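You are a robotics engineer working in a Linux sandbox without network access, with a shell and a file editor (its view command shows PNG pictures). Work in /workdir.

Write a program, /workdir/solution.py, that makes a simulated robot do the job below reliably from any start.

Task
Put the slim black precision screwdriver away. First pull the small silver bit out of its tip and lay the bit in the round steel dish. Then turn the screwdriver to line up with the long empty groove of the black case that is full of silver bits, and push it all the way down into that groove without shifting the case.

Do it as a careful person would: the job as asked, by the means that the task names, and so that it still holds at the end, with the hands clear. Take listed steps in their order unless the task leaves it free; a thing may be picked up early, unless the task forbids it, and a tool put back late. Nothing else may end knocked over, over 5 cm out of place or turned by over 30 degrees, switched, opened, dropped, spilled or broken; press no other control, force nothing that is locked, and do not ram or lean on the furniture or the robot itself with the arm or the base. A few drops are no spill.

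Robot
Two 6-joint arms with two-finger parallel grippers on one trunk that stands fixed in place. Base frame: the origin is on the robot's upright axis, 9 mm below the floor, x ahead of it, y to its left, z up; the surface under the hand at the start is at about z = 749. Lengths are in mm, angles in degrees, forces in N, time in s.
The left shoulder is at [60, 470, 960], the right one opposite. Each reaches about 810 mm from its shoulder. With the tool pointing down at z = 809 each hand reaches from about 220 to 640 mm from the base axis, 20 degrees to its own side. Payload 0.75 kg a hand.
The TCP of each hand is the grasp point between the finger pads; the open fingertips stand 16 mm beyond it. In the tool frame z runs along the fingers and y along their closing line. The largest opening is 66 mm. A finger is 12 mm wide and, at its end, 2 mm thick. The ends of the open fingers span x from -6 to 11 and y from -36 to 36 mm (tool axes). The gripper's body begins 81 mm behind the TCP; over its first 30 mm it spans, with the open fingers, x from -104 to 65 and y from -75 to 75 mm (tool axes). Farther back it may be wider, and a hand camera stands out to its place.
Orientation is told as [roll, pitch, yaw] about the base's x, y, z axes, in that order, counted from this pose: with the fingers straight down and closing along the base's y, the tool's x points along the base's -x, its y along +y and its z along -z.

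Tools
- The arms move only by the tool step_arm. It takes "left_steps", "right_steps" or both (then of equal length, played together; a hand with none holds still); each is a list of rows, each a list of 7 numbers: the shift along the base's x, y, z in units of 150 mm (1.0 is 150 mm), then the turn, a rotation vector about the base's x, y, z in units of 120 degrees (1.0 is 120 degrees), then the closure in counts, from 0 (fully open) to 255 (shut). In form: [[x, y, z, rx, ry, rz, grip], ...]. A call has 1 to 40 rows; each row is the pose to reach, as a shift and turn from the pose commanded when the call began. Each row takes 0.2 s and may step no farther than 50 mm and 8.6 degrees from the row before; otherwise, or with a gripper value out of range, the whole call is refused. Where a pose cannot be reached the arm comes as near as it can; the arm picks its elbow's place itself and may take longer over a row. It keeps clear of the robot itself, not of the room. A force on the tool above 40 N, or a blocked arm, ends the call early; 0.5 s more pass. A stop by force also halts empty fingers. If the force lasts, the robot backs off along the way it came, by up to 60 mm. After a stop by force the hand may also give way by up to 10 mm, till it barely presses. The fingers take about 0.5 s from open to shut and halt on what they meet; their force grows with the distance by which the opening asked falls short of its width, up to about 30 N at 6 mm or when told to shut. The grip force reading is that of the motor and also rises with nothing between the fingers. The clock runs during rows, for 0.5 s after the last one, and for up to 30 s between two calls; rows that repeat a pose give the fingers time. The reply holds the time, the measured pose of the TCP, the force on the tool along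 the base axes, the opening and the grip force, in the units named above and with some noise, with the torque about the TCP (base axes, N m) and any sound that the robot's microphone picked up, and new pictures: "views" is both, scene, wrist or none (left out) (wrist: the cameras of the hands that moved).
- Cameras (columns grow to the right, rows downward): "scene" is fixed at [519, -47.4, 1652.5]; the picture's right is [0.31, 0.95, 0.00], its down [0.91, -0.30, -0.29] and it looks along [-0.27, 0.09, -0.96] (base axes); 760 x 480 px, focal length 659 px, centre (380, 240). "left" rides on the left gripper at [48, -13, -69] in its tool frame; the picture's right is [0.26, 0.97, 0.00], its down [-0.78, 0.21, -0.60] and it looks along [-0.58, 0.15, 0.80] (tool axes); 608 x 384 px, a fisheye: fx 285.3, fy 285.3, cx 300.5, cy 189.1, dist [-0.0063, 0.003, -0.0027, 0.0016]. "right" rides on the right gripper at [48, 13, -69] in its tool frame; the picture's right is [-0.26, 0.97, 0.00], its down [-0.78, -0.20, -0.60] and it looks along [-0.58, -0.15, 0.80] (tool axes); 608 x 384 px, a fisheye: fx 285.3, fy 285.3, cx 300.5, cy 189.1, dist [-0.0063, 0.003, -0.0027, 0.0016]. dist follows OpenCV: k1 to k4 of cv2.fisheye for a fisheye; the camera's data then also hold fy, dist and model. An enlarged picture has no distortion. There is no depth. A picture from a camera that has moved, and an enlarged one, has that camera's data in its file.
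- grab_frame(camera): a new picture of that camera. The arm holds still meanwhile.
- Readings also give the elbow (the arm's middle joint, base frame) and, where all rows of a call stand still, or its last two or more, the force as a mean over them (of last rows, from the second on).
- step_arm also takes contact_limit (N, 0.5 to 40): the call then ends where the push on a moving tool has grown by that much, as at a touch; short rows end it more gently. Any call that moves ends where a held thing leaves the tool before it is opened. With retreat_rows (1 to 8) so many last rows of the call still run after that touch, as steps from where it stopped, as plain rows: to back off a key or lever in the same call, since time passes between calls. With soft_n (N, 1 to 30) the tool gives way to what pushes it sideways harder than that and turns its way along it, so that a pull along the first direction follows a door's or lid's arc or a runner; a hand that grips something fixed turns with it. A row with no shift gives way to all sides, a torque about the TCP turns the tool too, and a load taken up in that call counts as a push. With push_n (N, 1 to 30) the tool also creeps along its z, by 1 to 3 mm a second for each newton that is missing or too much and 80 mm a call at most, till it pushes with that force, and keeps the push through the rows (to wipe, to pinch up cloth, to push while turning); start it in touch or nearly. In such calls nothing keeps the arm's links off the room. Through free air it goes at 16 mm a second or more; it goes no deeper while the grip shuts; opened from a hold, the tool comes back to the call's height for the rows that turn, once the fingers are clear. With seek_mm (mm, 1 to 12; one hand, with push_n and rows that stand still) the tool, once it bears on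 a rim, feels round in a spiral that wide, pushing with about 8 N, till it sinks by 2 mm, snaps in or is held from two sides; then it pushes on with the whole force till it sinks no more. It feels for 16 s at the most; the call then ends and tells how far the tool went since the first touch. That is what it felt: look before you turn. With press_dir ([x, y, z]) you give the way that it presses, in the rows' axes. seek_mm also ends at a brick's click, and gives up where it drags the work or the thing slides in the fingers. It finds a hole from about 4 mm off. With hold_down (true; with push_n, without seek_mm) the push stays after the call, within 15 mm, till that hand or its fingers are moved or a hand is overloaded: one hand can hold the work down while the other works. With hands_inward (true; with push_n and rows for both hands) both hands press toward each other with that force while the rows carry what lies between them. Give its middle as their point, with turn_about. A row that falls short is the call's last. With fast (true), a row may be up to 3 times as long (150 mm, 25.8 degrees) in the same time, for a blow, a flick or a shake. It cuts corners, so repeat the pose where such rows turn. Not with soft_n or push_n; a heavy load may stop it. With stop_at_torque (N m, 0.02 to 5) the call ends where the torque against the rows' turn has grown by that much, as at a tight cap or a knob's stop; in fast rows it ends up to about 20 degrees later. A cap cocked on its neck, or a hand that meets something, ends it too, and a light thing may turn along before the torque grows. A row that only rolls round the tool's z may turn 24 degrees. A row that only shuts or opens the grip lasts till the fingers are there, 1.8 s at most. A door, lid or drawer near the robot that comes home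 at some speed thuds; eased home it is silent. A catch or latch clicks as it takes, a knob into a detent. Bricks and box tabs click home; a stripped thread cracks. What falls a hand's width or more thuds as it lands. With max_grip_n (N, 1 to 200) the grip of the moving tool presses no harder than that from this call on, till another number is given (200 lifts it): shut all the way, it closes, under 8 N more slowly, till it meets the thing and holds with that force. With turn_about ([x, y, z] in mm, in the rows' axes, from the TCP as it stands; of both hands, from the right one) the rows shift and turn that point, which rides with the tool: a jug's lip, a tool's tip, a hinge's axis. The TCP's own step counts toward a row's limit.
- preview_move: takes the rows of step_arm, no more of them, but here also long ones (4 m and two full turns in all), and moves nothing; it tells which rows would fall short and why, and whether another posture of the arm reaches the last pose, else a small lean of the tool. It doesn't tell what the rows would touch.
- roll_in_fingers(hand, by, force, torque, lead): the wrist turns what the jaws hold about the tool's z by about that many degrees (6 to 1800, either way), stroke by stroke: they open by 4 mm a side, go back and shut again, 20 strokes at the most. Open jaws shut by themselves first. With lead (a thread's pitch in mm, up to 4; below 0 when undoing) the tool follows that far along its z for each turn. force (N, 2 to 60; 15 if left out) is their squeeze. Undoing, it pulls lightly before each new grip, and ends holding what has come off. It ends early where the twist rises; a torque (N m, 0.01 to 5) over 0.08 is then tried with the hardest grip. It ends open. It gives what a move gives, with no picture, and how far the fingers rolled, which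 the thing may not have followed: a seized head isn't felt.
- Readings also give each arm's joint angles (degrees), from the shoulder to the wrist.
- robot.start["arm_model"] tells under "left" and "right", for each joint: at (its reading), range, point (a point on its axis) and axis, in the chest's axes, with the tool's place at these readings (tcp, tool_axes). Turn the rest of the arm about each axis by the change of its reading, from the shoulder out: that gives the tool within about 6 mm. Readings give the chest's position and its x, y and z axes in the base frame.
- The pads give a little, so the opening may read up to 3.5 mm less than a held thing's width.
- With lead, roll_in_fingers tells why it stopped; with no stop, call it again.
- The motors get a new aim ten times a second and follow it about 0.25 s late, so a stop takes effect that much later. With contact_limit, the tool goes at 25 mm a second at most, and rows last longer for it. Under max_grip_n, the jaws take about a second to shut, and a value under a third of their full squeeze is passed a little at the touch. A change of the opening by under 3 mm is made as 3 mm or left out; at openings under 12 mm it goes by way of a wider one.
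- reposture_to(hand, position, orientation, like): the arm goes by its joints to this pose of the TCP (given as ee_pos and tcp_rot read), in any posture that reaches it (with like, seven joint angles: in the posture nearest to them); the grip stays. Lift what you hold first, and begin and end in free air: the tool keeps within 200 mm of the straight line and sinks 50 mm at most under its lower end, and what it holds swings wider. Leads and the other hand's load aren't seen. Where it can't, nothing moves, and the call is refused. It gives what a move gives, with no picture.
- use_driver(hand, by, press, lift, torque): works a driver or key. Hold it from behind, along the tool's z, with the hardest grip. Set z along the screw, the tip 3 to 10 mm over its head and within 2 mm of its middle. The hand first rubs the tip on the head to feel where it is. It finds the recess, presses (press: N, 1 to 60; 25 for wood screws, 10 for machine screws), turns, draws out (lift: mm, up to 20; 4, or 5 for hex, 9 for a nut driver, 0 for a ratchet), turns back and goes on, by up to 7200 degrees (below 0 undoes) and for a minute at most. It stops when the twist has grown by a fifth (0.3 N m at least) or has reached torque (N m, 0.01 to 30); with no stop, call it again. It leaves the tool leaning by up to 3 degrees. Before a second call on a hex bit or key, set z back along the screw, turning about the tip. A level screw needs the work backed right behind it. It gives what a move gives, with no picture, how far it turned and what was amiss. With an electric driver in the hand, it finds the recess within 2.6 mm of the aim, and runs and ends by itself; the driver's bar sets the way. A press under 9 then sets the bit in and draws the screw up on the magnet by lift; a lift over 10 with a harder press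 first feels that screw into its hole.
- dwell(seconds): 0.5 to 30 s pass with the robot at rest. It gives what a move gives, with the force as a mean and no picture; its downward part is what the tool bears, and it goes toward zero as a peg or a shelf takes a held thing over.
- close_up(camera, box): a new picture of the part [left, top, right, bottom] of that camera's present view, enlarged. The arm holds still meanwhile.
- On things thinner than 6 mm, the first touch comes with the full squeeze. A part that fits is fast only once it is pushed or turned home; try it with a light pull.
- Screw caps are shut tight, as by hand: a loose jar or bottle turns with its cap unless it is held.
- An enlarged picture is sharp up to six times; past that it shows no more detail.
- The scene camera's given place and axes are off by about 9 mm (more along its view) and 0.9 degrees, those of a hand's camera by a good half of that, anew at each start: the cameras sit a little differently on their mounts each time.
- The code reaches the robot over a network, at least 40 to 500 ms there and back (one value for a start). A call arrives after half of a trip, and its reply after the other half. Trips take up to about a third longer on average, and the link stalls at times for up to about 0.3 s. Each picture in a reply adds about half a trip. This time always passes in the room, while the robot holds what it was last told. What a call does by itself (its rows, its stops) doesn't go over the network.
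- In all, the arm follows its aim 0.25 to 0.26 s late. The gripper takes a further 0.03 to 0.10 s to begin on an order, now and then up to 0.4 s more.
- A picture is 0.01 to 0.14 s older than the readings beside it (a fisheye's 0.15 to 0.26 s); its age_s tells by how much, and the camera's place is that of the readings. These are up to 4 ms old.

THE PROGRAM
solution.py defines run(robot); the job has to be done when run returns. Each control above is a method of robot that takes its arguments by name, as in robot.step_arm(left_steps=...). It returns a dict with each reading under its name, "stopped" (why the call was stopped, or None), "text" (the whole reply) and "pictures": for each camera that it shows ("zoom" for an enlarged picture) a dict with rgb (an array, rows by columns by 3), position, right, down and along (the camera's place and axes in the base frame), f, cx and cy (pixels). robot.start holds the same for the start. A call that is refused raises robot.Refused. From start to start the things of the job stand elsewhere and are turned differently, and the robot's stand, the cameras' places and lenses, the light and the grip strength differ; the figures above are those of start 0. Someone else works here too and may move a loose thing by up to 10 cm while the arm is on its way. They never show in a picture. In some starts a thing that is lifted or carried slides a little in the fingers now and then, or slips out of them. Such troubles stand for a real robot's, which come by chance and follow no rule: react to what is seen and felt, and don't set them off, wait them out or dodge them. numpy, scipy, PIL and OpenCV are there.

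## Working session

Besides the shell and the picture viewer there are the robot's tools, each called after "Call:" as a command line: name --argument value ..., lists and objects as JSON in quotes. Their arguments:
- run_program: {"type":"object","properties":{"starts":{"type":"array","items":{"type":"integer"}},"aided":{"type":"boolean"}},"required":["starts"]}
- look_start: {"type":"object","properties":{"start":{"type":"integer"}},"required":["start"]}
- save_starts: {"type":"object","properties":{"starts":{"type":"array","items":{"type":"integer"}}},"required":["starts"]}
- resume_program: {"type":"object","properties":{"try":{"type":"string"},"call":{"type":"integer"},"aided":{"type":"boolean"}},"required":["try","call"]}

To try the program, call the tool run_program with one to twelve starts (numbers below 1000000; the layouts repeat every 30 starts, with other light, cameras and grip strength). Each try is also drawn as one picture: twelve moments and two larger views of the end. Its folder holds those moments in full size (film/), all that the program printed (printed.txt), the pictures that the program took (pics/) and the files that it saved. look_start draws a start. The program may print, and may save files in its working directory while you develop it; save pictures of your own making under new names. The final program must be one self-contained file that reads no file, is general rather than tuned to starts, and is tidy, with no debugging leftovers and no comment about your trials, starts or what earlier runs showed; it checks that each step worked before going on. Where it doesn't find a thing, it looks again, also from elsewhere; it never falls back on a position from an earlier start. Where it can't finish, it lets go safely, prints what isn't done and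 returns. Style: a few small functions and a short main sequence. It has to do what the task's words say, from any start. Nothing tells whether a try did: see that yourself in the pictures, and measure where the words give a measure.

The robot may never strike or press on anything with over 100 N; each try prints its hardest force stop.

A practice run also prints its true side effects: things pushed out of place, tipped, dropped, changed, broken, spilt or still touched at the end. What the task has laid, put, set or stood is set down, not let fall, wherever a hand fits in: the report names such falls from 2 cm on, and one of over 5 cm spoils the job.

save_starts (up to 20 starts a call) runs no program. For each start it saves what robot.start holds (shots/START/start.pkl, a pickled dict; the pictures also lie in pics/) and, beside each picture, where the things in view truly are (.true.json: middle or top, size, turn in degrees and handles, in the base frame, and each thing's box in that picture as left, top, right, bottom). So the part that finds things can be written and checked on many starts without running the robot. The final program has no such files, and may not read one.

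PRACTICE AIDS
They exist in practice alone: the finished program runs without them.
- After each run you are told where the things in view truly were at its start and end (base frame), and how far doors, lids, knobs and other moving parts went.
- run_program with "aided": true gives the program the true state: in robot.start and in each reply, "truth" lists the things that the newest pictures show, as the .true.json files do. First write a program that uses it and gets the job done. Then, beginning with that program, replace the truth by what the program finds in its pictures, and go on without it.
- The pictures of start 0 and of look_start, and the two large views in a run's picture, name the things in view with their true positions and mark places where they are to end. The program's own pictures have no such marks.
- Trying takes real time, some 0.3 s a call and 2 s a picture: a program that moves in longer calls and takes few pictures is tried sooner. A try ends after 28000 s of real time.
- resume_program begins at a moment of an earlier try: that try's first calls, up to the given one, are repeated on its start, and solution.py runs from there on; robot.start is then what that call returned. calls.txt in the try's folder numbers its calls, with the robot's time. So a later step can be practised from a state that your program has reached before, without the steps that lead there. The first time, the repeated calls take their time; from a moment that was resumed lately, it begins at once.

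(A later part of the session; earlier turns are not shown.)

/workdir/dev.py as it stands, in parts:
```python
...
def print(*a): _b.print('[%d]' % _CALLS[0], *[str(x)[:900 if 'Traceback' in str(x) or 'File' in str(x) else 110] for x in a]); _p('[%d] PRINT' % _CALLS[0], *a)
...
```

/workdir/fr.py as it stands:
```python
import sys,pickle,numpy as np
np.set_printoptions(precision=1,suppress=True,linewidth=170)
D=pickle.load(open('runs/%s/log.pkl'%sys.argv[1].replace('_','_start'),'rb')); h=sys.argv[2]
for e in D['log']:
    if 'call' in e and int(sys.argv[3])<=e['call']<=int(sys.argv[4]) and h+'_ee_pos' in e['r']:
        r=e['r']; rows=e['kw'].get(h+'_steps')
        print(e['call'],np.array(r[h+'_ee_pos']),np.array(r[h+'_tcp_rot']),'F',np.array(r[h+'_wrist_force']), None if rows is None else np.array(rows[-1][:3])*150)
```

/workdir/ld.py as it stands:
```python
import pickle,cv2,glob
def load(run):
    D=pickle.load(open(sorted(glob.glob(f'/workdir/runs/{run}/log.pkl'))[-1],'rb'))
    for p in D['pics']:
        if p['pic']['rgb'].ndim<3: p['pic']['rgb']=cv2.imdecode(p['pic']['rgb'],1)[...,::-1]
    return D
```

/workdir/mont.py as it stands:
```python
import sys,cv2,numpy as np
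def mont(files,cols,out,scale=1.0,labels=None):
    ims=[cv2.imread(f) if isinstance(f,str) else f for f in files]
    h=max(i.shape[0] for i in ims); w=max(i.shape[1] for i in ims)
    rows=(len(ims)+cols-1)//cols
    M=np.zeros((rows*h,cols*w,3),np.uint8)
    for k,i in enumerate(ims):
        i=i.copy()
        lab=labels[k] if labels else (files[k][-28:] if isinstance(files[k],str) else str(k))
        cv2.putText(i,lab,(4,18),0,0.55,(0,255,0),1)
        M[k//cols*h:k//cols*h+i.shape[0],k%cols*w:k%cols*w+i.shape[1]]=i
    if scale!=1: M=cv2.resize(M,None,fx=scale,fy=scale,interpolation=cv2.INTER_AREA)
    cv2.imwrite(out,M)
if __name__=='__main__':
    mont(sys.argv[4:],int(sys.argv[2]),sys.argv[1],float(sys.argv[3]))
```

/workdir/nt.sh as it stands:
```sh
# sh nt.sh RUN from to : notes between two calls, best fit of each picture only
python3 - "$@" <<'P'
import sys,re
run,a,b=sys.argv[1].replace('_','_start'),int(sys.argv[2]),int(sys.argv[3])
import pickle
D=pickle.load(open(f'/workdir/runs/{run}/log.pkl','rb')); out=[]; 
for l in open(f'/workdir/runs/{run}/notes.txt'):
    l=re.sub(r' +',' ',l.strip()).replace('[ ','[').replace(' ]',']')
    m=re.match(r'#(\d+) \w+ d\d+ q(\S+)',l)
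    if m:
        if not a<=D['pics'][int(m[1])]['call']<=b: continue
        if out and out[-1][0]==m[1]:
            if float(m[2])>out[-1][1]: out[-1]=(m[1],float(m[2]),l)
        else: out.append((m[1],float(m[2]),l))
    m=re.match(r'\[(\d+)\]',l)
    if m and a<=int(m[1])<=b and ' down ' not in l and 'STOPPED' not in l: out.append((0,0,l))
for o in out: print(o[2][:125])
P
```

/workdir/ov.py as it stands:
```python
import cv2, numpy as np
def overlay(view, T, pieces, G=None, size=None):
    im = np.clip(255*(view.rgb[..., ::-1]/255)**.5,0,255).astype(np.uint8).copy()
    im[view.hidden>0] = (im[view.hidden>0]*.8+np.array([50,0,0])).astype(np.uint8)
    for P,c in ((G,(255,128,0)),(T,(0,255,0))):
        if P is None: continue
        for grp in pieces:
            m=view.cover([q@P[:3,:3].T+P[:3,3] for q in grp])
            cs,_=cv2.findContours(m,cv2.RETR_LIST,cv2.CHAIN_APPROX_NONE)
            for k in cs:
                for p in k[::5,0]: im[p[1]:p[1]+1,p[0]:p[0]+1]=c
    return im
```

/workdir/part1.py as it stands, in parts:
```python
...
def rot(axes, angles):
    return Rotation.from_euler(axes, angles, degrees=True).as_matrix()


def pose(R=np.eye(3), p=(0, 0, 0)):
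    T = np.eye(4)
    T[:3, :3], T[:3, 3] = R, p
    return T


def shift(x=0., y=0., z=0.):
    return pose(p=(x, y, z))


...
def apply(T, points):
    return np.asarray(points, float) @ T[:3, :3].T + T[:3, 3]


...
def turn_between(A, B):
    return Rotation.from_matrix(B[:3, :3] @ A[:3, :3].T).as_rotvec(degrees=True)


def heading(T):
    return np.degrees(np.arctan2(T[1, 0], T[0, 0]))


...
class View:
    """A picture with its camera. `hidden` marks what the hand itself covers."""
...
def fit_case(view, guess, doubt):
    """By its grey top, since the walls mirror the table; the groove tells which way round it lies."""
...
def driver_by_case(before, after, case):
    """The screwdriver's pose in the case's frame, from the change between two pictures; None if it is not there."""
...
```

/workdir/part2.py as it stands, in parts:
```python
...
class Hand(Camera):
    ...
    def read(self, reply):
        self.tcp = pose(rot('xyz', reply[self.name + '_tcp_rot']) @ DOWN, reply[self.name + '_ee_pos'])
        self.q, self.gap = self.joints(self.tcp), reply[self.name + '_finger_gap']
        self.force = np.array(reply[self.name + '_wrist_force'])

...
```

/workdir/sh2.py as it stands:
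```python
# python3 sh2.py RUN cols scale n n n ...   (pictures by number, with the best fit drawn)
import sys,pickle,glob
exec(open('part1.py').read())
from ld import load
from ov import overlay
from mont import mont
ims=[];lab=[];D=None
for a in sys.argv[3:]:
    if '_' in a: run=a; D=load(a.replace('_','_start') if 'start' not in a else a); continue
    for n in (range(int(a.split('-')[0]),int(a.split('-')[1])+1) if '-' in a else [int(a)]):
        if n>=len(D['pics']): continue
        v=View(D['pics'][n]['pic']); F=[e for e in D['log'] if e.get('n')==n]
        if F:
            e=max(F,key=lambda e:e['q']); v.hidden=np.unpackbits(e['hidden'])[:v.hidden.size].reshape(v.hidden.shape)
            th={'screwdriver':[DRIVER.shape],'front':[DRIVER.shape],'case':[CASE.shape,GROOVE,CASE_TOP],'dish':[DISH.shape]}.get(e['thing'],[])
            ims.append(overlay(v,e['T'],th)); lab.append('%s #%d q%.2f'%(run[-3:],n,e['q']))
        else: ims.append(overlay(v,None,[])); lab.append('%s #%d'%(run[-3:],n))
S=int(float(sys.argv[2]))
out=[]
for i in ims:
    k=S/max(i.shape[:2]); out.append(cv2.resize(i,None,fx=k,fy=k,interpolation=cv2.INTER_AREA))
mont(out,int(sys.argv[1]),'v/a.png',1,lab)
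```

Call:
run_program --starts '[115,118,134,124,120,112]' --aided true

```text
start 115: the program ran to its end; ended at 365 s after 250 calls; force stops 0; side effects: none; picture: runs/048_start115/film.png
truly, at the start (base frame, mm): precision screwdriver middle [504.0, -41.0, 754.0], turned 0.0 degrees; steel parts dish middle [372.0, 215.0, 763.0], turned -76.0 degrees; bit case groove top [397.0, -177.0, 755.0], turned 159.0 degrees; nut socket bit middle [439.0, -248.0, 769.0], turned 160.0 degrees; nut socket bit middle [453.0, -253.0, 769.0], turned 160.0 degrees; nut socket bit middle [426.0, -243.0, 769.0], turned 160.0 degrees; nut socket bit middle [412.0, -238.0, 769.0], turned 160.0 degrees; nut socket bit middle [399.0, -233.0, 769.0], turned 160.0 degrees; thick hex bit middle [443.0, -238.0, 769.0], turned 160.0 degrees; thick hex bit middle [457.0, -243.0, 769.0], turned 160.0 degrees; thick hex bit middle [430.0, -233.0, 769.0], turned 160.0 degrees; thick hex bit middle [416.0, -228.0, 769.0], turned 160.0 degrees; thin hex bit middle [447.0, -228.0, 769.0], turned 160.0 degrees; thin hex bit middle [461.0, -233.0, 769.0], turned 160.0 degrees; thin hex bit middle [433.0, -223.0, 769.0], turned 160.0 degrees; thick hex bit middle [402.0, -223.0, 769.0], turned 160.0 degrees
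truly, at the end (base frame, mm): precision screwdriver middle [398.0, -178.0, 761.0], turned -112.0 degrees; steel parts dish middle [371.0, 215.0, 763.0], turned -76.0 degrees; bit case groove top [397.0, -177.0, 755.0], turned 159.0 degrees; nut socket bit middle [399.0, -233.0, 769.0], turned 159.0 degrees; nut socket bit middle [412.0, -238.0, 769.0], turned 159.0 degrees; nut socket bit middle [426.0, -243.0, 769.0], turned 159.0 degrees; nut socket bit middle [439.0, -248.0, 769.0], turned 159.0 degrees; cross-head bit middle [368.0, 211.0, 764.0], turned 172.0 degrees; nut socket bit middle [453.0, -253.0, 769.0], turned 159.0 degrees; thick hex bit middle [416.0, -228.0, 769.0], turned 159.0 degrees; thick hex bit middle [430.0, -233.0, 769.0], turned 159.0 degrees; thick hex bit middle [443.0, -238.0, 769.0], turned 159.0 degrees; thin hex bit middle [406.0, -212.0, 769.0], turned 159.0 degrees; thin hex bit middle [420.0, -217.0, 769.0], turned 159.0 degrees; thick hex bit middle [457.0, -243.0, 769.0], turned 159.0 degrees; thin hex bit middle [434.0, -223.0, 769.0], turned 159.0 degrees
truly, parts that move: kitchen scale tare button slides from 0 (shut) to 2 (open) mm: -0 at the start, -0 to -0 on the way, -0 at the end
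[123] stow_driver: forced drop by the wall
[141] stow_driver: the screwdriver is no longer where the right hand saw it

start 118: the program ran to its end; ended at 367 s after 271 calls; force stops 0; side effects: none; picture: runs/048_start118/film.png
truly, at the start (base frame, mm): precision screwdriver middle [526.0, 90.0, 740.0], turned 6.0 degrees; steel parts dish middle [382.0, 365.0, 748.0], turned -175.0 degrees; bit case groove top [436.0, -58.0, 741.0], turned 166.0 degrees; nut socket bit middle [443.0, -113.0, 755.0], turned 166.0 degrees; nut socket bit middle [457.0, -117.0, 755.0], turned 166.0 degrees; nut socket bit middle [472.0, -120.0, 755.0], turned 166.0 degrees; thick hex bit middle [446.0, -103.0, 755.0], turned 166.0 degrees; nut socket bit middle [486.0, -124.0, 755.0], turned 166.0 degrees; thick hex bit middle [460.0, -106.0, 755.0], turned 166.0 degrees; thick hex bit middle [474.0, -109.0, 755.0], turned 166.0 degrees; thin hex bit middle [449.0, -92.0, 755.0], turned 166.0 degrees; nut socket bit middle [500.0, -127.0, 755.0], turned 166.0 degrees; thin hex bit middle [463.0, -95.0, 755.0], turned 166.0 degrees; thick hex bit middle [488.0, -113.0, 755.0], turned 166.0 degrees; thin hex bit middle [477.0, -99.0, 755.0], turned 166.0 degrees; flat-tip bit middle [451.0, -81.0, 755.0], turned 166.0 degrees
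truly, at the end (base frame, mm): precision screwdriver middle [432.0, -58.0, 747.0], turned -15.0 degrees; steel parts dish middle [381.0, 365.0, 748.0], turned -175.0 degrees; bit case groove top [432.0, -58.0, 741.0], turned 164.0 degrees; cross-head bit middle [381.0, 361.0, 749.0], turned 9.0 degrees; motor driver board middle [621.0, 451.0, 739.0], turned 1.0 degrees
truly, parts that move: checker test button slides from 0 (shut) to 2 (open) mm: -0 at the start, -0 to -0 on the way, -0 at the end; charger start button slides from 0 (shut) to 2 (open) mm: -0 at the start, -0 to -0 on the way, -0 at the end; kitchen scale tare button slides from 0 (shut) to 2 (open) mm: -0 at the start, -0 to -0 on the way, -0 at the end
[156] stow_driver: forced drop by the wall
[179] stow_driver: the screwdriver is no longer where the right hand saw it

start 134: the program ran to its end; ended at 425 s after 289 calls; force stops 0; side effects: none; picture: runs/048_start134/film.png
truly, at the start (base frame, mm): precision screwdriver middle [531.0, 39.0, 739.0], turned 1.0 degrees; steel parts dish middle [400.0, 321.0, 748.0], turned -99.0 degrees; bit case groove top [428.0, -99.0, 740.0], turned 161.0 degrees; nut socket bit middle [431.0, -155.0, 754.0], turned 161.0 degrees; nut socket bit middle [444.0, -160.0, 754.0], turned 161.0 degrees; thick hex bit middle [434.0, -145.0, 754.0], turned 161.0 degrees; thin hex bit middle [438.0, -134.0, 754.0], turned 161.0 degrees; nut socket bit middle [458.0, -164.0, 754.0], turned 161.0 degrees; thick hex bit middle [448.0, -149.0, 754.0], turned 161.0 degrees; thin hex bit middle [451.0, -139.0, 754.0], turned 161.0 degrees; flat-tip bit middle [441.0, -124.0, 754.0], turned 161.0 degrees; thick hex bit middle [462.0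, -154.0, 754.0], turned 161.0 degrees; nut socket bit middle [472.0, -169.0, 754.0], turned 161.0 degrees; pointed bit middle [445.0, -114.0, 754.0], turned 161.0 degrees; flat-tip bit middle [455.0, -129.0, 754.0], turned 161.0 degrees; nut socket bit middle [448.0, -104.0, 754.0], turned 161.0 degrees
truly, at the end (base frame, mm): precision screwdriver middle [397.0, -90.0, 740.0], turned -13.0 degrees; steel parts dish middle [402.0, 321.0, 748.0], turned -99.0 degrees; bit case groove top [425.0, -99.0, 740.0], turned 161.0 degrees; cross-head bit middle [402.0, 317.0, 749.0], turned -174.0 degrees; nut socket bit middle [428.0, -155.0, 754.0], turned 161.0 degrees; nut socket bit middle [442.0, -159.0, 754.0], turned 161.0 degrees
truly, parts that move: checker test button slides from 0 (shut) to 2 (open) mm: -0 at the start, -0 to -0 on the way, -0 at the end; charger start button slides from 0 (shut) to 2 (open) mm: -0 at the start, -0 to -0 on the way, -0 at the end; kitchen scale tare button slides from 0 (shut) to 2 (open) mm: -0 at the start, -0 to -0 on the way, -0 at the end
[156] stow_driver: forced drop by the wall
[177] stow_driver: the screwdriver is nowhere to be seen
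[195] stow_driver: the screwdriver is nowhere to be seen
[215] stow_driver: the screwdriver is nowhere to be seen
[234] stow_driver: the screwdriver is nowhere to be seen
[252] stow_driver: the screwdriver is nowhere to be seen
[270] stow_driver: the screwdriver is nowhere to be seen
[288] stow_driver: the screwdriver is nowhere to be seen
[289] Not done: push the screwdriver into the groove

start 124: the program ran to its end; ended at 491 s after 368 calls; force stops 0; side effects: none; picture: runs/048_start124/film.png
truly, at the start (base frame, mm): precision screwdriver middle [459.0, -21.0, 753.0], turned 2.0 degrees; steel parts dish middle [404.0, 241.0, 761.0], turned 173.0 degrees; bit case groove top [358.0, -162.0, 753.0], turned 162.0 degrees; nut socket bit middle [416.0, -235.0, 768.0], turned 162.0 degrees; nut socket bit middle [402.0, -231.0, 768.0], turned 162.0 degrees; nut socket bit middle [389.0, -226.0, 768.0], turned 162.0 degrees; nut socket bit middle [375.0, -222.0, 767.0], turned 162.0 degrees; thick hex bit middle [420.0, -225.0, 768.0], turned 162.0 degrees; thick hex bit middle [406.0, -221.0, 768.0], turned 162.0 degrees; nut socket bit middle [361.0, -217.0, 768.0], turned 162.0 degrees; thick hex bit middle [392.0, -216.0, 768.0], turned 162.0 degrees; thin hex bit middle [423.0, -215.0, 768.0], turned 162.0 degrees; thin hex bit middle [409.0, -210.0, 768.0], turned 162.0 degrees; thick hex bit middle [378.0, -211.0, 768.0], turned 162.0 degrees; thin hex bit middle [396.0, -206.0, 768.0], turned 162.0 degrees; thin hex bit middle [382.0, -201.0, 768.0], turned 162.0 degrees
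truly, at the end (base frame, mm): precision screwdriver middle [359.0, -162.0, 760.0], turned 161.0 degrees; steel parts dish middle [403.0, 241.0, 761.0], turned 174.0 degrees; bit case groove top [358.0, -162.0, 753.0], turned 162.0 degrees; cross-head bit middle [402.0, 238.0, 762.0], turned 0.0 degrees; nut socket bit middle [362.0, -217.0, 768.0], turned 162.0 degrees; nut socket bit middle [376.0, -222.0, 767.0], turned 162.0 degrees; nut socket bit middle [389.0, -226.0, 767.0], turned 162.0 degrees; nut socket bit middle [403.0, -231.0, 767.0], turned 162.0 degrees; nut socket bit middle [417.0, -235.0, 767.0], turned 162.0 degrees; thick hex bit middle [365.0, -207.0, 768.0], turned 162.0 degrees; thick hex bit middle [379.0, -211.0, 768.0], turned 162.0 degrees; thick hex bit middle [393.0, -216.0, 768.0], turned 162.0 degrees; thick hex bit middle [406.0, -221.0, 768.0], turned 162.0 degrees; thick hex bit middle [420.0, -225.0, 768.0], turned 162.0 degrees; thin hex bit middle [369.0, -197.0, 768.0], turned 162.0 degrees; thin hex bit middle [382.0, -201.0, 768.0], turned 162.0 degrees
truly, parts that move: checker test button slides from 0 (shut) to 2 (open) mm: -0 at the start, -0 to -0 on the way, -0 at the end; kitchen scale tare button slides from 0 (shut) to 2 (open) mm: -0 at the start, -0 to -0 on the way, -0 at the end; charger start button slides from 0 (shut) to 2 (open) mm: -0 at the start, -0 to -0 on the way, -0 at the end
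[116] stow_driver: forced drop by the wall
[151] stow_driver: the screwdriver lay too close to the case to be gripped
[211] stow_driver: the right hand does not reach far enough
[278] stow_driver: the right arm was stopped: stopped in row 13 (right hand): the held thing left the tool; the comm

start 120: the program ran to its end; ended at 471 s after 344 calls; force stops 0; side effects: none; picture: runs/048_start120/film.png
truly, at the start (base frame, mm): precision screwdriver middle [449.0, 29.0, 755.0], turned 7.0 degrees; steel parts dish middle [446.0, 133.0, 764.0], turned 165.0 degrees; bit case groove top [362.0, -120.0, 756.0], turned 168.0 degrees; nut socket bit middle [371.0, -175.0, 770.0], turned 168.0 degrees; nut socket bit middle [386.0, -178.0, 770.0], turned 168.0 degrees; nut socket bit middle [400.0, -181.0, 770.0], turned 168.0 degrees; nut socket bit middle [414.0, -184.0, 770.0], turned 168.0 degrees; nut socket bit middle [428.0, -187.0, 770.0], turned 168.0 degrees; nut socket bit middle [383.0, -122.0, 770.0], turned 168.0 degrees; nut socket bit middle [426.0, -131.0, 770.0], turned 168.0 degrees; bit case middle [397.0, -128.0, 759.0], turned 168.0 degrees; kitchen scale tare button middle [567.0, -245.0, 768.0], slid to -0.0 (shut 0.0, open 2.0); kitchen scale middle [650.0, -186.0, 758.0], turned -87.0 degrees; spare chassis middle [590.0, 1.0, 758.0], turned 3.0 degrees; checker test button middle [581.0, 146.0, 777.0], slid to -0.0 (shut 0.0, open 2.0)
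truly, at the end (base frame, mm): precision screwdriver middle [363.0, -119.0, 762.0], turned 167.0 degrees; steel parts dish middle [446.0, 133.0, 764.0], turned 165.0 degrees; bit case groove top [362.0, -119.0, 756.0], turned 168.0 degrees; motor driver board middle [534.0, 394.0, 755.0], turned 3.0 degrees; soldering iron stand middle [575.0, 486.0, 772.0], turned 3.0 degrees; nut socket bit middle [371.0, -174.0, 770.0], turned 168.0 degrees; nut socket bit middle [385.0, -177.0, 770.0], turned 168.0 degrees; nut socket bit middle [399.0, -180.0, 770.0], turned 168.0 degrees; nut socket bit middle [414.0, -183.0, 770.0], turned 168.0 degrees; nut socket bit middle [428.0, -186.0, 770.0], turned 168.0 degrees; thick hex bit middle [373.0, -163.0, 770.0], turned 168.0 degrees; thick hex bit middle [388.0, -167.0, 770.0], turned 168.0 degrees; thick hex bit middle [402.0, -170.0, 770.0], turned 168.0 degrees; thick hex bit middle [416.0, -173.0, 770.0], turned 168.0 degrees; thick hex bit middle [430.0, -176.0, 770.0], turned 168.0 degrees; thin hex bit middle [376.0, -153.0, 770.0], turned 168.0 degrees
truly, parts that move: kitchen scale tare button slides from 0 (shut) to 2 (open) mm: -0 at the start, -0 to -0 on the way, -0 at the end; checker test button slides from 0 (shut) to 2 (open) mm: -0 at the start, -0 to -0 on the way, -0 at the end; charger start button slides from 0 (shut) to 2 (open) mm: -0 at the start, -0 to -0 on the way, -0 at the end; black clamp screw turns from 0 (shut) to 771 (open) degrees: 0 at the start, 0 to 0 on the way, 0 at the end
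[166] stow_driver: forced drop by the wall
[200] stow_driver: the screwdriver lay too close to the case to be gripped
[261] stow_driver: the screwdriver is no longer where the right hand saw it

start 112: the program ran to its end; ended at 678 s after 414 calls; force stops 0; side effects: driver was not pressed home; picture: runs/048_start112/film.png
truly, at the start (base frame, mm): precision screwdriver middle [445.0, 47.0, 753.0], turned 0.0 degrees; steel parts dish middle [267.0, 247.0, 761.0], turned -57.0 degrees; bit case groove top [339.0, -90.0, 753.0], turned 160.0 degrees; nut socket bit middle [395.0, -166.0, 768.0], turned 160.0 degrees; nut socket bit middle [382.0, -161.0, 768.0], turned 160.0 degrees; nut socket bit middle [368.0, -156.0, 768.0], turned 160.0 degrees; nut socket bit middle [354.0, -151.0, 767.0], turned 160.0 degrees; thick hex bit middle [358.0, -140.0, 768.0], turned 160.0 degrees; nut socket bit middle [341.0, -146.0, 768.0], turned 160.0 degrees; nut socket bit middle [387.0, -105.0, 767.0], turned 160.0 degrees; thick hex bit middle [344.0, -135.0, 768.0], turned 160.0 degrees; thin hex bit middle [348.0, -125.0, 768.0], turned 160.0 degrees; nut socket bit middle [373.0, -100.0, 767.0], turned 160.0 degrees; nut socket bit middle [359.0, -95.0, 767.0], turned 160.0 degrees; bit case middle [373.0, -102.0, 756.0], turned 160.0 degrees; pointed bit middle [375.0, -54.0, 768.0], turned 160.0 degrees
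truly, at the end (base frame, mm): precision screwdriver middle [293.0, -85.0, 753.0], turned -25.0 degrees; steel parts dish middle [267.0, 247.0, 761.0], turned -57.0 degrees; bit case groove top [346.0, -143.0, 753.0], turned 180.0 degrees; cross-head bit middle [266.0, 243.0, 762.0], turned 162.0 degrees; pliers middle [560.0, -559.0, 754.0], turned 95.0 degrees; nut socket bit middle [367.0, -195.0, 767.0], turned 180.0 degrees; nut socket bit middle [381.0, -195.0, 767.0], turned 180.0 degrees; nut socket bit middle [396.0, -195.0, 767.0], turned -180.0 degrees; thick hex bit middle [366.0, -184.0, 767.0], turned -180.0 degrees; nut socket bit middle [411.0, -195.0, 767.0], turned -180.0 degrees; thick hex bit middle [381.0, -184.0, 767.0], turned -180.0 degrees; thick hex bit middle [396.0, -184.0, 767.0], turned -180.0 degrees; thin hex bit middle [367.0, -173.0, 767.0], turned -180.0 degrees; nut socket bit middle [425.0, -195.0, 767.0], turned -180.0 degrees; thin hex bit middle [381.0, -173.0, 767.0], turned -180.0 degrees; thick hex bit middle [411.0, -184.0, 767.0], turned -180.0 degrees
truly, parts that move: kitchen scale tare button slides from 0 (shut) to 2 (open) mm: -0 at the start, -0 to -0 on the way, -0 at the end; dial turns from 0 (shut) to 355 (open) degrees: 0 at the start, 0 to 0 on the way, 0 at the end; checker test button slides from 0 (shut) to 2 (open) mm: -0 at the start, -0 to -0 on the way, -0 at the end; charger start button slides from 0 (shut) to 2 (open) mm: -0 at the start, -0 to -0 on the way, -0 at the end
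[81] pull_bit: the right arm was stopped: stopped in row 13 (right hand): the held thing left the tool; the command
[187] stow_driver: forced drop by the wall
[227] stow_driver: the screwdriver lay too close to the case to be gripped
[251] stow_driver: the right hand does not get to its place
[270] stow_driver: the right hand does not get to its place
[297] stow_driver: the right arm was stopped: stopped in row 4 (right hand): the held thing left the tool; the comma
[335] stow_driver: the right hand missed the screwdriver
[374] stow_driver: the right hand missed the screwdriver
[411] stow_driver: the right hand missed the screwdriver
[414] Not done: push the screwdriver into the groove
```

```bash
cd /workdir && sh nt.sh 048_112 187 340 | cut -c1-130; echo; sh nt.sh 048_134 156 178 | grep -v '#'; echo; sh nt.sh 048_115 123 180 | grep -v '#';  echo; sh nt.sh 048_118 156 230 | grep -v '#'; echo; sh nt.sh 048_124 116 215 | grep -v '#'
```

```text
[187] PRINT stow_driver: forced drop by the wall
[191] by case (array([-30.1, -3.5, 13.]), 90, np.float64(0.0))
[192] TRUE [-1.4 27.2 7.] 91 groove [335. -88. 160.]
[192] push right [-42.9 72.5 10.] [-43.1 6.5 10.] [0. 0. -0.1]
#61 case d12 q0.77 [372.1 -104.3 752.] [11.9 0.1 -19.3] [-1.1 -0.5 -1.2]
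#62 case d12 q0.92 [374.8 -104.2 753.6] [2.7 0.1 1.5] [-0.2 -0.1 0.]
#63 case d6 q0.92 [374.4 -103.8 754.] [-0.3 0.3 0.4] [-0.4 -0.2 -0.]
[215] nudge [-0.2 -0.7 -1.5] [1.2 4.4 6.]
[216] nudge [-0.4 -0.4 -1.] [1.9 3.5 5.6]
[217] nudge [0.4 -1.1 -0.5] [2.4 4. 5.5]
[218] nudge [2.3 0.4 1.5] [13.3 21.7 -7.8]
[219] nudge [0.7 0.8 2.] [13.6 20.7 -6.5]
[220] nudge [-0.2 1.5 2.5] [11.8 19.9 -5.9]
[221] nudge [0.2 1. 2.1] [12.1 19.1 -3.9]
[222] nudge [0.4 0.2 1.6] [10.9 17.1 -6.]
[223] nudge [1.7 1.2 1.7] [10.2 18.3 -6.]
[224] nudge [-0.6 -1.8 -0.6] [10.6 17.2 -6.5]
[225] nudge [-0.1 1. -0.3] [10.7 16.5 -5.4]
[226] nudge [-0.4 0.7 -0.] [10.5 16.5 -5.5]
[227] nudge [0.6 -0.4 -1.3] [-0.5 -0.3 -9.3]
[227] PRINT stow_driver: the screwdriver lay too close to the case to be gripped
[232] by case None
[233] TRUE [74. 26.4 7.] 91 groove [338. -153. -178.]
#66 screw d12 q0.99 [315.6 -78.3 753.9] [2.6 5.7 7.9] [1.6 -0.5 -2.6]
[235] handover right [0. -5. 0.]
#68 screw d12 q1.00 [304.3 -90.8 758.3] [-5.3 -16.3 24.9] [-3.5 1. -0.3]
#69 screw d11 q1.00 [307.8 -88.2 760.7] [3.7 2.9 1.8] [-0.5 0.1 -0.2]
#70 screw d7 q0.98 [308.2 -87.1 760.7] [0.4 1.1 -0.] [0.2 -0.1 0.1]
[251] PRINT stow_driver: the right hand does not get to its place
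[255] by case None
[256] TRUE [70.1 29.6 7.] 91 groove [341. -149. -178.]
#73 screw d12 q0.99 [317.7 -74.9 763.] [-1.9 -2.1 -5.] [3.1 -0.9 -2.7]
[258] handover right [0. -5. 0.]
#75 screw d12 q1.00 [304.2 -90.9 759.3] [2.8 7.5 -18.1] [-3.8 1. -0.3]
#76 screw d11 q1.00 [308.1 -88.2 760.8] [3.9 2.7 1.5] [-0.5 0.1 -0.3]
#77 screw d7 q0.98 [308.4 -87.1 760.7] [0.3 1.1 -0.1] [0.2 -0. 0.1]
[270] PRINT stow_driver: the right hand does not get to its place
[274] by case None
[275] TRUE [64.6 32.9 7.] 91 groove [343. -144. -179.]
#80 screw d12 q0.99 [317.5 -75.1 762.4] [-0.6 0.5 -5.6] [3. -0.9 -2.7]
[277] handover right [0. -5. 0.]
#82 screw d12 q0.97 [304.1 -90.6 759.] [-1.4 -5.1 3.6] [-3.6 1. -0.3]
#83 screw d10 q1.00 [307.7 -88.4 760.9] [3.6 2.2 1.8] [-0.7 0.2 -0.2]
#84 screw d7 q0.97 [308.1 -87.2 760.6] [0.4 1.2 -0.3] [0.2 -0.1 0.1]
[295] at grasp [-10.1 1.3 -8.2] want [-8. 0. -5.6] [4.1 7.7 18.6]
[297] PRINT stow_driver: the right arm was stopped: stopped in row 4 (right hand): the held thing left the tool; the commande
[302] by case (array([-81.2, -11.8, 6.]), 88, np.float64(0.0))
[303] TRUE [58. 53. 7.] 91 groove [346. -143. 180.]
[303] rescue hold right [0. 0. -6.] [0. 0. 0.]
#87 case d12 q0.80 [387.3 -147.1 752.7] [0.8 -0.1 1.6] [-1. -0.1 -2.7]
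#92 case d12 q0.88 [378. -153.2 751.8] [-2.5 -3.2 0.7] [-1.6 1.3 7.3]
#93 case d15 q0.98 [380.6 -149. 752.1] [2.6 4.1 0.3] [-0.2 -0.3 0.2]
#94 case d6 q0.94 [380.9 -147.9 752.2] [0.4 1.2 0.1] [0.1 -0.1 0.1]
[335] PRINT stow_driver: the right hand missed the screwdriver
[339] by case (array([-81.2, -11.8, 6.]), 88, np.float64(0.0))
[340] TRUE [58. 53. 7.] 91 groove [346. -143. 180.]
[340] rescue hold right [0. 0. -6.] [0. 0. -0.]

[156] PRINT stow_driver: forced drop by the wall
[160] by case None
[161] TRUE [-0.6 29.4 7.] 91 groove [425. -99. 161.]
[177] PRINT stow_driver: the screwdriver is nowhere to be seen

[123] PRINT stow_driver: forced drop by the wall
[127] by case (array([-88.3, -0.2, 6.]), 83, np.float64(0.0))
[128] TRUE [-0.8 52.2 7.] 91 groove [397. -177. 159.]
[131] handover right [0. -5. 0.]
[141] PRINT stow_driver: the screwdriver is no longer where the right hand saw it
[145] by case None
[146] TRUE [22.1 143.4 7.] 91 groove [397. -177. 159.]
[148] handover left [0. -35. 0.]
[166] at grasp [-6.4 2.9 1.7] want [-8. 0. -3.1] [5.3 -8.5 8.]

[156] PRINT stow_driver: forced drop by the wall
[160] by case (array([-86.4, -2. , 6.]), 87, np.float64(0.0))
[161] TRUE [-2.1 47.3 6.] 91 groove [432. -58. 164.]
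[179] PRINT stow_driver: the screwdriver is no longer where the right hand saw it
[183] by case (array([-114.5, 62.3, 6.]), 115, np.float64(0.0))
[184] TRUE [61.2 76.8 6.] 91 groove [432. -58. 164.]
[208] at grasp [-8.7 1.5 -6.1] want [-8. 0. -3.9] [9.1 10.1 11.7]
[212] held q 0.84 0.93 11.3 [-11. 0.1 -3.9] [-8.8 -0.6 -6.6] [-0.9 -0.3 0.1]

[116] PRINT stow_driver: forced drop by the wall
[120] by case (array([-57.9, 0. , 6.]), 91, np.float64(0.0))
[121] TRUE [0.2 25.3 7.] 91 groove [358. -162. 162.]
[121] push right [-64.2 75.9 3.] [-63. 10. 3.] [0.1 -12. 1.]
[139] nudge [-0.9 -2.3 -1.1] [1. 1.2 5.3]
[140] nudge [-0.7 -1.9 -0.4] [-7.5 -13.3 6.2]
[141] nudge [0.4 1.1 0.5] [-0.6 -1.7 5.]
[142] nudge [-0.8 0. -2.3] [10.8 18.1 -9.3]
[143] nudge [0.3 -1.2 -0.5] [10.3 17.8 -8.2]
[144] nudge [1.6 -0. 0.5] [10. 16.6 -8.2]
[145] nudge [0.6 1.5 2.5] [8.9 16.6 -6.9]
[146] nudge [-0.9 0.9 0.9] [9. 17.4 -6.5]
[147] nudge [0.5 -0.1 -0.2] [9.5 15.8 -8.]
[148] nudge [-0.6 1.1 0.3] [9.8 16.6 -8.1]
[149] nudge [0.2 -0.2 0.8] [9.2 14.9 -7.9]
[150] nudge [1.1 0.7 1.3] [7.8 14.3 -6.5]
[151] nudge [-1.2 -2.5 -3.6] [-1.3 -2.9 -10.3]
[151] PRINT stow_driver: the screwdriver lay too close to the case to be gripped
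[156] by case (array([-58.6, -46.1, 6.]), -94, np.float64(0.0))
[157] TRUE [-45. 25.3 7.] 91 groove [358. -162. 162.]
[157] rescue hold right [36. -0. -6.] [0. 0. 180.]
[211] PRINT stow_driver: the right hand does not reach far enough
[214] by case (array([-90.9, 148.7, 6.]), 176, np.float64(0.0))
[215] TRUE [149.4 54.8 7.] 91 groove [358. -162. 162.]
```

```bash
cd /workdir && python3 fr.py 048_112 right 242 252; python3 fr.py 048_112 right 322 336; python3 - <<'EOF'
import pickle
D=pickle.load(open('/workdir/runs/048_start112/log.pkl','rb'))
for l in D['log']:
    if l.get('call') in (250,) and 'r' in l: print(l['r']['text'][:900])
print([(i,p['call']) for i,p in enumerate(D['pics']) if 185<p['call']<345])
EOF
python3 sh2.py 3 500 048_112 60 70 94
```

```text
242 [ 307.2 -100.7  822.9] [-0.1 -0.9 74.8] F [ -8.5 -14.3   1.8] [  4.8  46.2 -63.3]
243 [305.8 -97.2 826.5] [-0.2 -1.  75. ] F [ 0.6 -1.7 -8.8] [ 1.6  7.9 22.7]
245 [308.8 -95.1 788.6] [-0.2 -0.5 75. ] F [ -8.6 -12.    4.8] [  2.9  -1.8 -57.4]
246 [310.8 -92.8 789.9] [-0.2 -0.5 74.9] F [ -8.5 -13.    1.9] [0.3 1.7 1.2]
247 [309.7 -95.  789.3] [-0.3 -0.3 74.9] F [ 9.8 14.7 -6.9] [ 0.3 -0.2 14.5]
248 [310.9 -92.7 789.5] [-0.4 -0.8 74.8] F [ -8.  -13.3   3.4] [ -0.8   0.3 -15.4]
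249 [309.6 -93.8 789.3] [-0.1 -0.3 74.7] F [ 0.   0.6 -2.9] [-0.6 -0.1  7.9]
251 [314.3 -86.6 780.8] [-0.6 -1.7 74.6] F [ -8.3 -14.1  16.7] [  2.2   4.  -27.1]
252 [314.6 -86.1 780.8] [-0.6 -1.8 74.6] F [ -8.  -13.4  16.7] None
322 [ 306.  -155.4  800. ] [ 0.9  1.6 91. ] F [ 1.7  3.3 -7.3] [10.3 11.4 22.2]
323 [ 305.2 -156.3  798.7] [ 0.8  1.4 91. ] F [10.5 12.  -5.6] [-4.8 -3.7 -4.6]
324 [ 304.1 -159.4  796.6] [ 0.5  2.  90.9] F [ 4.8  6.9 -1. ] [-3.2 -5.2 -9.5]
325 [ 304.3 -157.1  797.8] [ 0.9  1.4 91. ] F [-6.5 -7.6 -1.5] [4.2 4.3 3.3]
326 [ 304.2 -158.   797.7] [ 0.8  1.6 91.1] F [ 5.7  5.8 -0.7] [-4.1 -3.8 -2.7]
328 [ 305.4 -157.1  769.2] [ 0.7  1.8 90.5] F [-4.2 -5.7  5.8] [  3.2   4.  -32.4]
329 [ 305.9 -155.8  770.8] [ 0.8  1.8 91.2] F [-5.1 -5.6 -2.4] [3.9 3.4 9.9]
330 [ 303.3 -159.6  764.6] [ 0.9  2.  91. ] F [1.4 2.8 5.4] [ -8.1  -9.8 -14.6]
331 [ 303.8 -159.9  763.4] [ 0.9  2.1 91.1] F [ -8.5 -10.3   5.6] [4.2 5.  0.7]
332 [ 304.  -160.   761.9] [ 0.7  2.  91.1] F [ 6.2  5.  11.4] [-6.5 -6.8 -6.6]
333 [ 304.1 -160.1  761.9] [ 0.5  1.8 91.1] F [ 6.4  7.1 15.5] [-1.3 -0.8 -3. ]
334 [ 305.8 -160.2  762.2] [ 0.3  1.6 91.2] F [ 0.7 -0.2 -0.1] [ 7.2  5.3 12.7]
335 [ 304.6 -160.   761.8] [ 0.5  1.7 91.3] F [3.1 7.  1.2] [ 1.7 -0.1  0.3]
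336 [ 304.6 -160.   761.8] [ 0.5  1.7 91.3] F [2.9 5.9 0.6] None
1.75 times; it has an f, cx and cy of its own
[(56, 191), (57, 195), (58, 196), (59, 197), (60, 198), (61, 199), (62, 202), (63, 211), (64, 232), (65, 234), (66, 235), (67, 239), (68, 240), (69, 244), (70, 250), (71, 255), (72, 257), (73, 258), (74, 262), (75, 263), (76, 267), (77, 269), (78, 274), (79, 276), (80, 277), (81, 280), (82, 281), (83, 284), (84, 288), (85, 302), (86, 307), (87, 308), (88, 309), (89, 310), (90, 311), (91, 313), (92, 314), (93, 320), (94, 327), (95, 339), (96, 344)]
```

View /workdir/v/a.png

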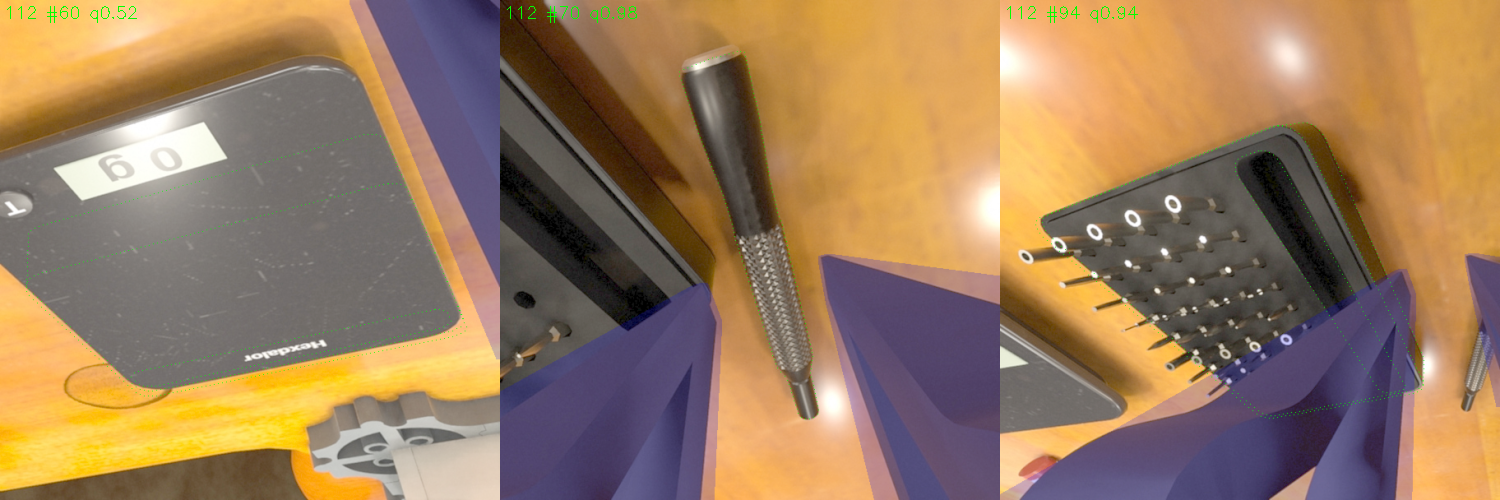

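```bash
cd /workdir && grep -l bycase *.py; cat $(grep -l bycase *.py | tail -2); cat ld.py | head -40
```

```text
t29.py
t30.py
exec(open('part1.py').read())
from ld import load
import glob,sys,pickle
S=[]
for f in sorted(glob.glob('runs/03[1-9]*')):
    run=f[5:]; D=load(run); fn={l['call']:l for l in D['log'] if 'call' in l}
    case=max((e for e in D['log'] if e.get('thing')=='case' and e['n']<10),key=lambda e:e['q'])['T']
    b=[n for n in range(8,14) if fn[D['pics'][n]['call']]['fn']=='close_up' and fn[D['pics'][n]['call']]['kw']['camera']=='scene'][-1]
    box=fn[D['pics'][b]['call']]['kw']['box']; last=None
    for n,p in enumerate(D['pics']):
        if n>b and fn[p['call']]['kw'].get('box')==box:
            ts=fn[p['call']+1]['r'].get('truth',[])
            g=[t for t in ts if 'groove' in t['name']]; d=[t for t in ts if 'precision' in t['name']]
            if not(g and d): continue
            G=pose(rot('z',g[0]['yaw']-180),g[0]['top'])@shift(35.8,0,3); t=apply(inv(G),d[0]['centre'])+(0,0,10)
            if norm(t)<150 and (last is None or norm(t-last)>2): S.append((run,n,D['pics'][b]['pic'],p['pic'],case,t,d[0]['tilt']))
            last=t
pickle.dump(S,open('bycase.pkl','wb')); print(len(S))
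exec(open('part1.py').read())
import pickle,sys
from mont import mont
np.set_printoptions(precision=1,suppress=True,linewidth=200)
ims=[]
for run,n,a,b,case,t,tilt in pickle.load(open('bycase.pkl','rb')):
    a,b=View(a),View(b); d=driver_by_case(a,b,case); print(run,n,t,tilt,None if d is None else (d[:3,3],round(heading(d))))
    if run[:3]=='033':
        y,x=np.mgrid[-130:130:.8,-130:130:.8]; P=np.dstack([x,y,0*x+20])
        o,w=(cv2.GaussianBlur(v.sample(apply(case,P))[0],(0,0),.7) for v in (a,b))
        ims+=[np.uint8(255*(w[...,::-1]/255)**.6),np.uint8(np.clip(128+200*np.log((w+10)/(o+10)),0,255))[...,::-1]]
ims=[np.ascontiguousarray(i) for i in ims]
mont(ims,4,'v/a.png',1,['']*len(ims))
import pickle,cv2,glob
def load(run):
    D=pickle.load(open(sorted(glob.glob(f'/workdir/runs/{run}/log.pkl'))[-1],'rb'))
    for p in D['pics']:
        if p['pic']['rgb'].ndim<3: p['pic']['rgb']=cv2.imdecode(p['pic']['rgb'],1)[...,::-1]
    return D
```

```bash
cd /workdir && sed -i "s#glob.glob('runs/03\[1-9\]\*')#glob.glob('runs/03[1-9]*')+glob.glob('runs/04[4-8]*')#" t29.py && python3 t29.py && cat > t33.py <<'EOF'
exec(open('part1.py').read())
import pickle,sys
np.set_printoptions(precision=1,suppress=True,linewidth=200)
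for run,n,a,b,case,t,tilt in pickle.load(open('bycase.pkl','rb')):
    a,b=View(a),View(b)
    A,qa=fit_case(a,case,(6,6,.01,.01,.01,3)); B,qb=fit_case(b,A,(6,6,.01,.01,.01,3))
    d=driver_by_case(a,b,A)
    print(run,n,t,tilt,None if d is None else (d[:3,3],round(heading(d))),'|',round(qa,2),round(qb,2),(inv(A)@B)[:2,3],turn_between(A,B)[2].round(1))
EOF
python3 t33.py
```

```text
Traceback (most recent call last):
  File "/workdir/t29.py", line 6, in <module>
    run=f[5:]; D=load(run); fn={l['call']:l for l in D['log'] if 'call' in l}
                 ~~~~^^^^^
  File "/workdir/ld.py", line 3, in load
    D=pickle.load(open(sorted(glob.glob(f'/workdir/runs/{run}/log.pkl'))[-1],'rb'))
                       ~~~~~~~~~~~~~~~~~~~~~~~~~~~~~~~~~~~~~~~~~~~~~~~~~^^^^
IndexError: list index out of range
python3.13: can't open file '/workdir/t33.py': [Errno 2] No such file or directory
```

```bash
cd /workdir && sed -i "s#    run=f\[5:\]; D=load#    if not glob.glob(f+'/log.pkl'): continue\n    run=f[5:]; D=load#" t29.py && python3 t29.py; cat > t33.py <<'EOF'
exec(open('part1.py').read())
import pickle,sys
np.set_printoptions(precision=1,suppress=True,linewidth=200)
for run,n,a,b,case,t,tilt in pickle.load(open('bycase.pkl','rb')):
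    a,b=View(a),View(b)
    A,qa=fit_case(a,case,(6,6,.01,.01,.01,3)); B,qb=fit_case(b,A,(6,6,.01,.01,.01,3))
    d=driver_by_case(a,b,A)
    print(run,n,t,tilt,None if d is None else (d[:3,3],round(heading(d))),'|',round(qa,2),round(qb,2),(inv(A)@B)[:2,3],turn_between(A,B)[2].round(1))
EOF
python3 t33.py
```

```text
15
031_start31 40 [ -12.5 -130.9    7. ] 91 (array([ -14.1, -131.9,    6. ]), 48) | 0.98 0.98 [-0. -0.] 0.0
031_start31 52 [-78.2  63.4   7. ] 91 (array([-78.7,  63.5,   6. ]), 53) | 0.98 0.98 [-0. -0.] 0.0
031_start36 42 [  -3.7 -132.     6. ] 91 (array([  -3.5, -131.6,    6. ]), 61) | 0.98 0.98 [-0. -0.] -0.0
031_start42 49 [ -12.  -102.9   16. ] 80 (array([ -12.2, -103. ,   15.7]), 53) | 0.95 0.9 [0. 0.] 0.0
031_start42 96 [-68.3  23.7   6. ] 91 (array([-67.4,  23.4,   6. ]), 72) | 0.95 0.93 [-0.   0.1] 0.1
031_start46 33 [-67.5  57.3   6. ] 91 (array([-67.4,  56.1,   6. ]), 89) | 0.96 0.94 [-0.2  0. ] 0.2
033_start54 33 [-36.1 -10.4  19. ] 98 (array([-36.5,  -9.9,  18.9]), 89) | 0.98 0.8 [-0.1  0.3] -0.2
033_start55 30 [-35.2  -7.3  18. ] 98 (array([-36.7,  -7.2,  18.6]), 94) | 0.91 0.8 [-0.4 -0. ] -0.0
033_start68 29 [-47.7  -8.   26. ] 91 (array([-47.5,  -8.3,  26. ]), 91) | 0.99 0.76 [0.4 0. ] 0.2
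033_start70 31 [ -7.  -75.8  22. ] 72 (array([ -9.1, -75.9,  31.3]), 87) | 0.92 0.91 [-0.1 -0.2] -0.1
034_start54 43 [   3.2 -143.8    7. ] 91 (array([   6. , -139.4,    6. ]), 51) | 0.98 0.98 [0. 0.] 0.0
034_start55 29 [-63.2  18.4   7. ] 91 (array([-61.2,  18.9,   6. ]), 86) | 0.91 0.93 [-0.4 -0. ] 0.2
034_start55 33 [-61.6  67.2   6. ] 91 (array([-60.2,  68.2,   6. ]), 87) | 0.91 0.91 [-0.2 -0. ] 0.3
034_start68 45 [ -6.5 -99.2  16. ] 81 (array([ -6.6, -98.2,  15.9]), 48) | 0.99 0.97 [ 0.  -0.1] 0.0
034_start70 29 [ -4.1 -78.   22. ] 73 (array([ -5.8, -79.1,  30. ]), 93) | 0.92 0.91 [ 0.  -0.4] 0.2
```

```bash
cd /workdir && cat > t29.py <<'EOF'
exec(open('part1.py').read())
from ld import load
import glob,sys,pickle
S=[]
for f in sorted(glob.glob('runs/03[1-9]*')+glob.glob('runs/0[4-9]*')):
    if not glob.glob(f+'/log.pkl'): continue
    run=f[5:]; D=load(run); fn={l['call']:l for l in D['log'] if 'call' in l}
    sc=[(n,fn[p['call']]['kw']['box']) for n,p in enumerate(D['pics']) if p['call'] and fn[p['call']]['fn']=='close_up' and fn[p['call']]['kw']['camera']=='scene']
    if not sc: continue
    b,box=max(sc,key=lambda s:(s[1][2]-s[1][0],-s[0]))
    es=[e for e in D['log'] if e.get('thing')=='case' and e['n']<b and e['n'] in dict(sc)]
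    if not es: continue
    case=max(es,key=lambda e:e['q'])['T']; last=None
    for n,bx in sc:
        p=D['pics'][n]
        if n>b and bx==box:
            ts=fn[p['call']+1]['r'].get('truth',[])
            g=[t for t in ts if 'groove' in t['name']]; d=[t for t in ts if 'precision' in t['name']]
            if not(g and d): continue
            G=pose(rot('z',(g[0]['yaw']+90)%180-90),g[0]['top'])@shift(35.8,0,3); t=apply(inv(G),d[0]['centre'])+(0,0,10)
            if norm(t)<150 and (last is None or norm(t-last)>2): S.append((run,n,D['pics'][b]['pic'],p['pic'],case,t,d[0]['tilt']))
            last=t
pickle.dump(S,open('bycase.pkl','wb')); print(len(S))
EOF
python3 t29.py; python3 t33.py | tail -n +16
```

```text
Traceback (most recent call last):
  File "/workdir/t29.py", line 17, in <module>
    ts=fn[p['call']+1]['r'].get('truth',[])
       ~~^^^^^^^^^^^^^
KeyError: 263
```

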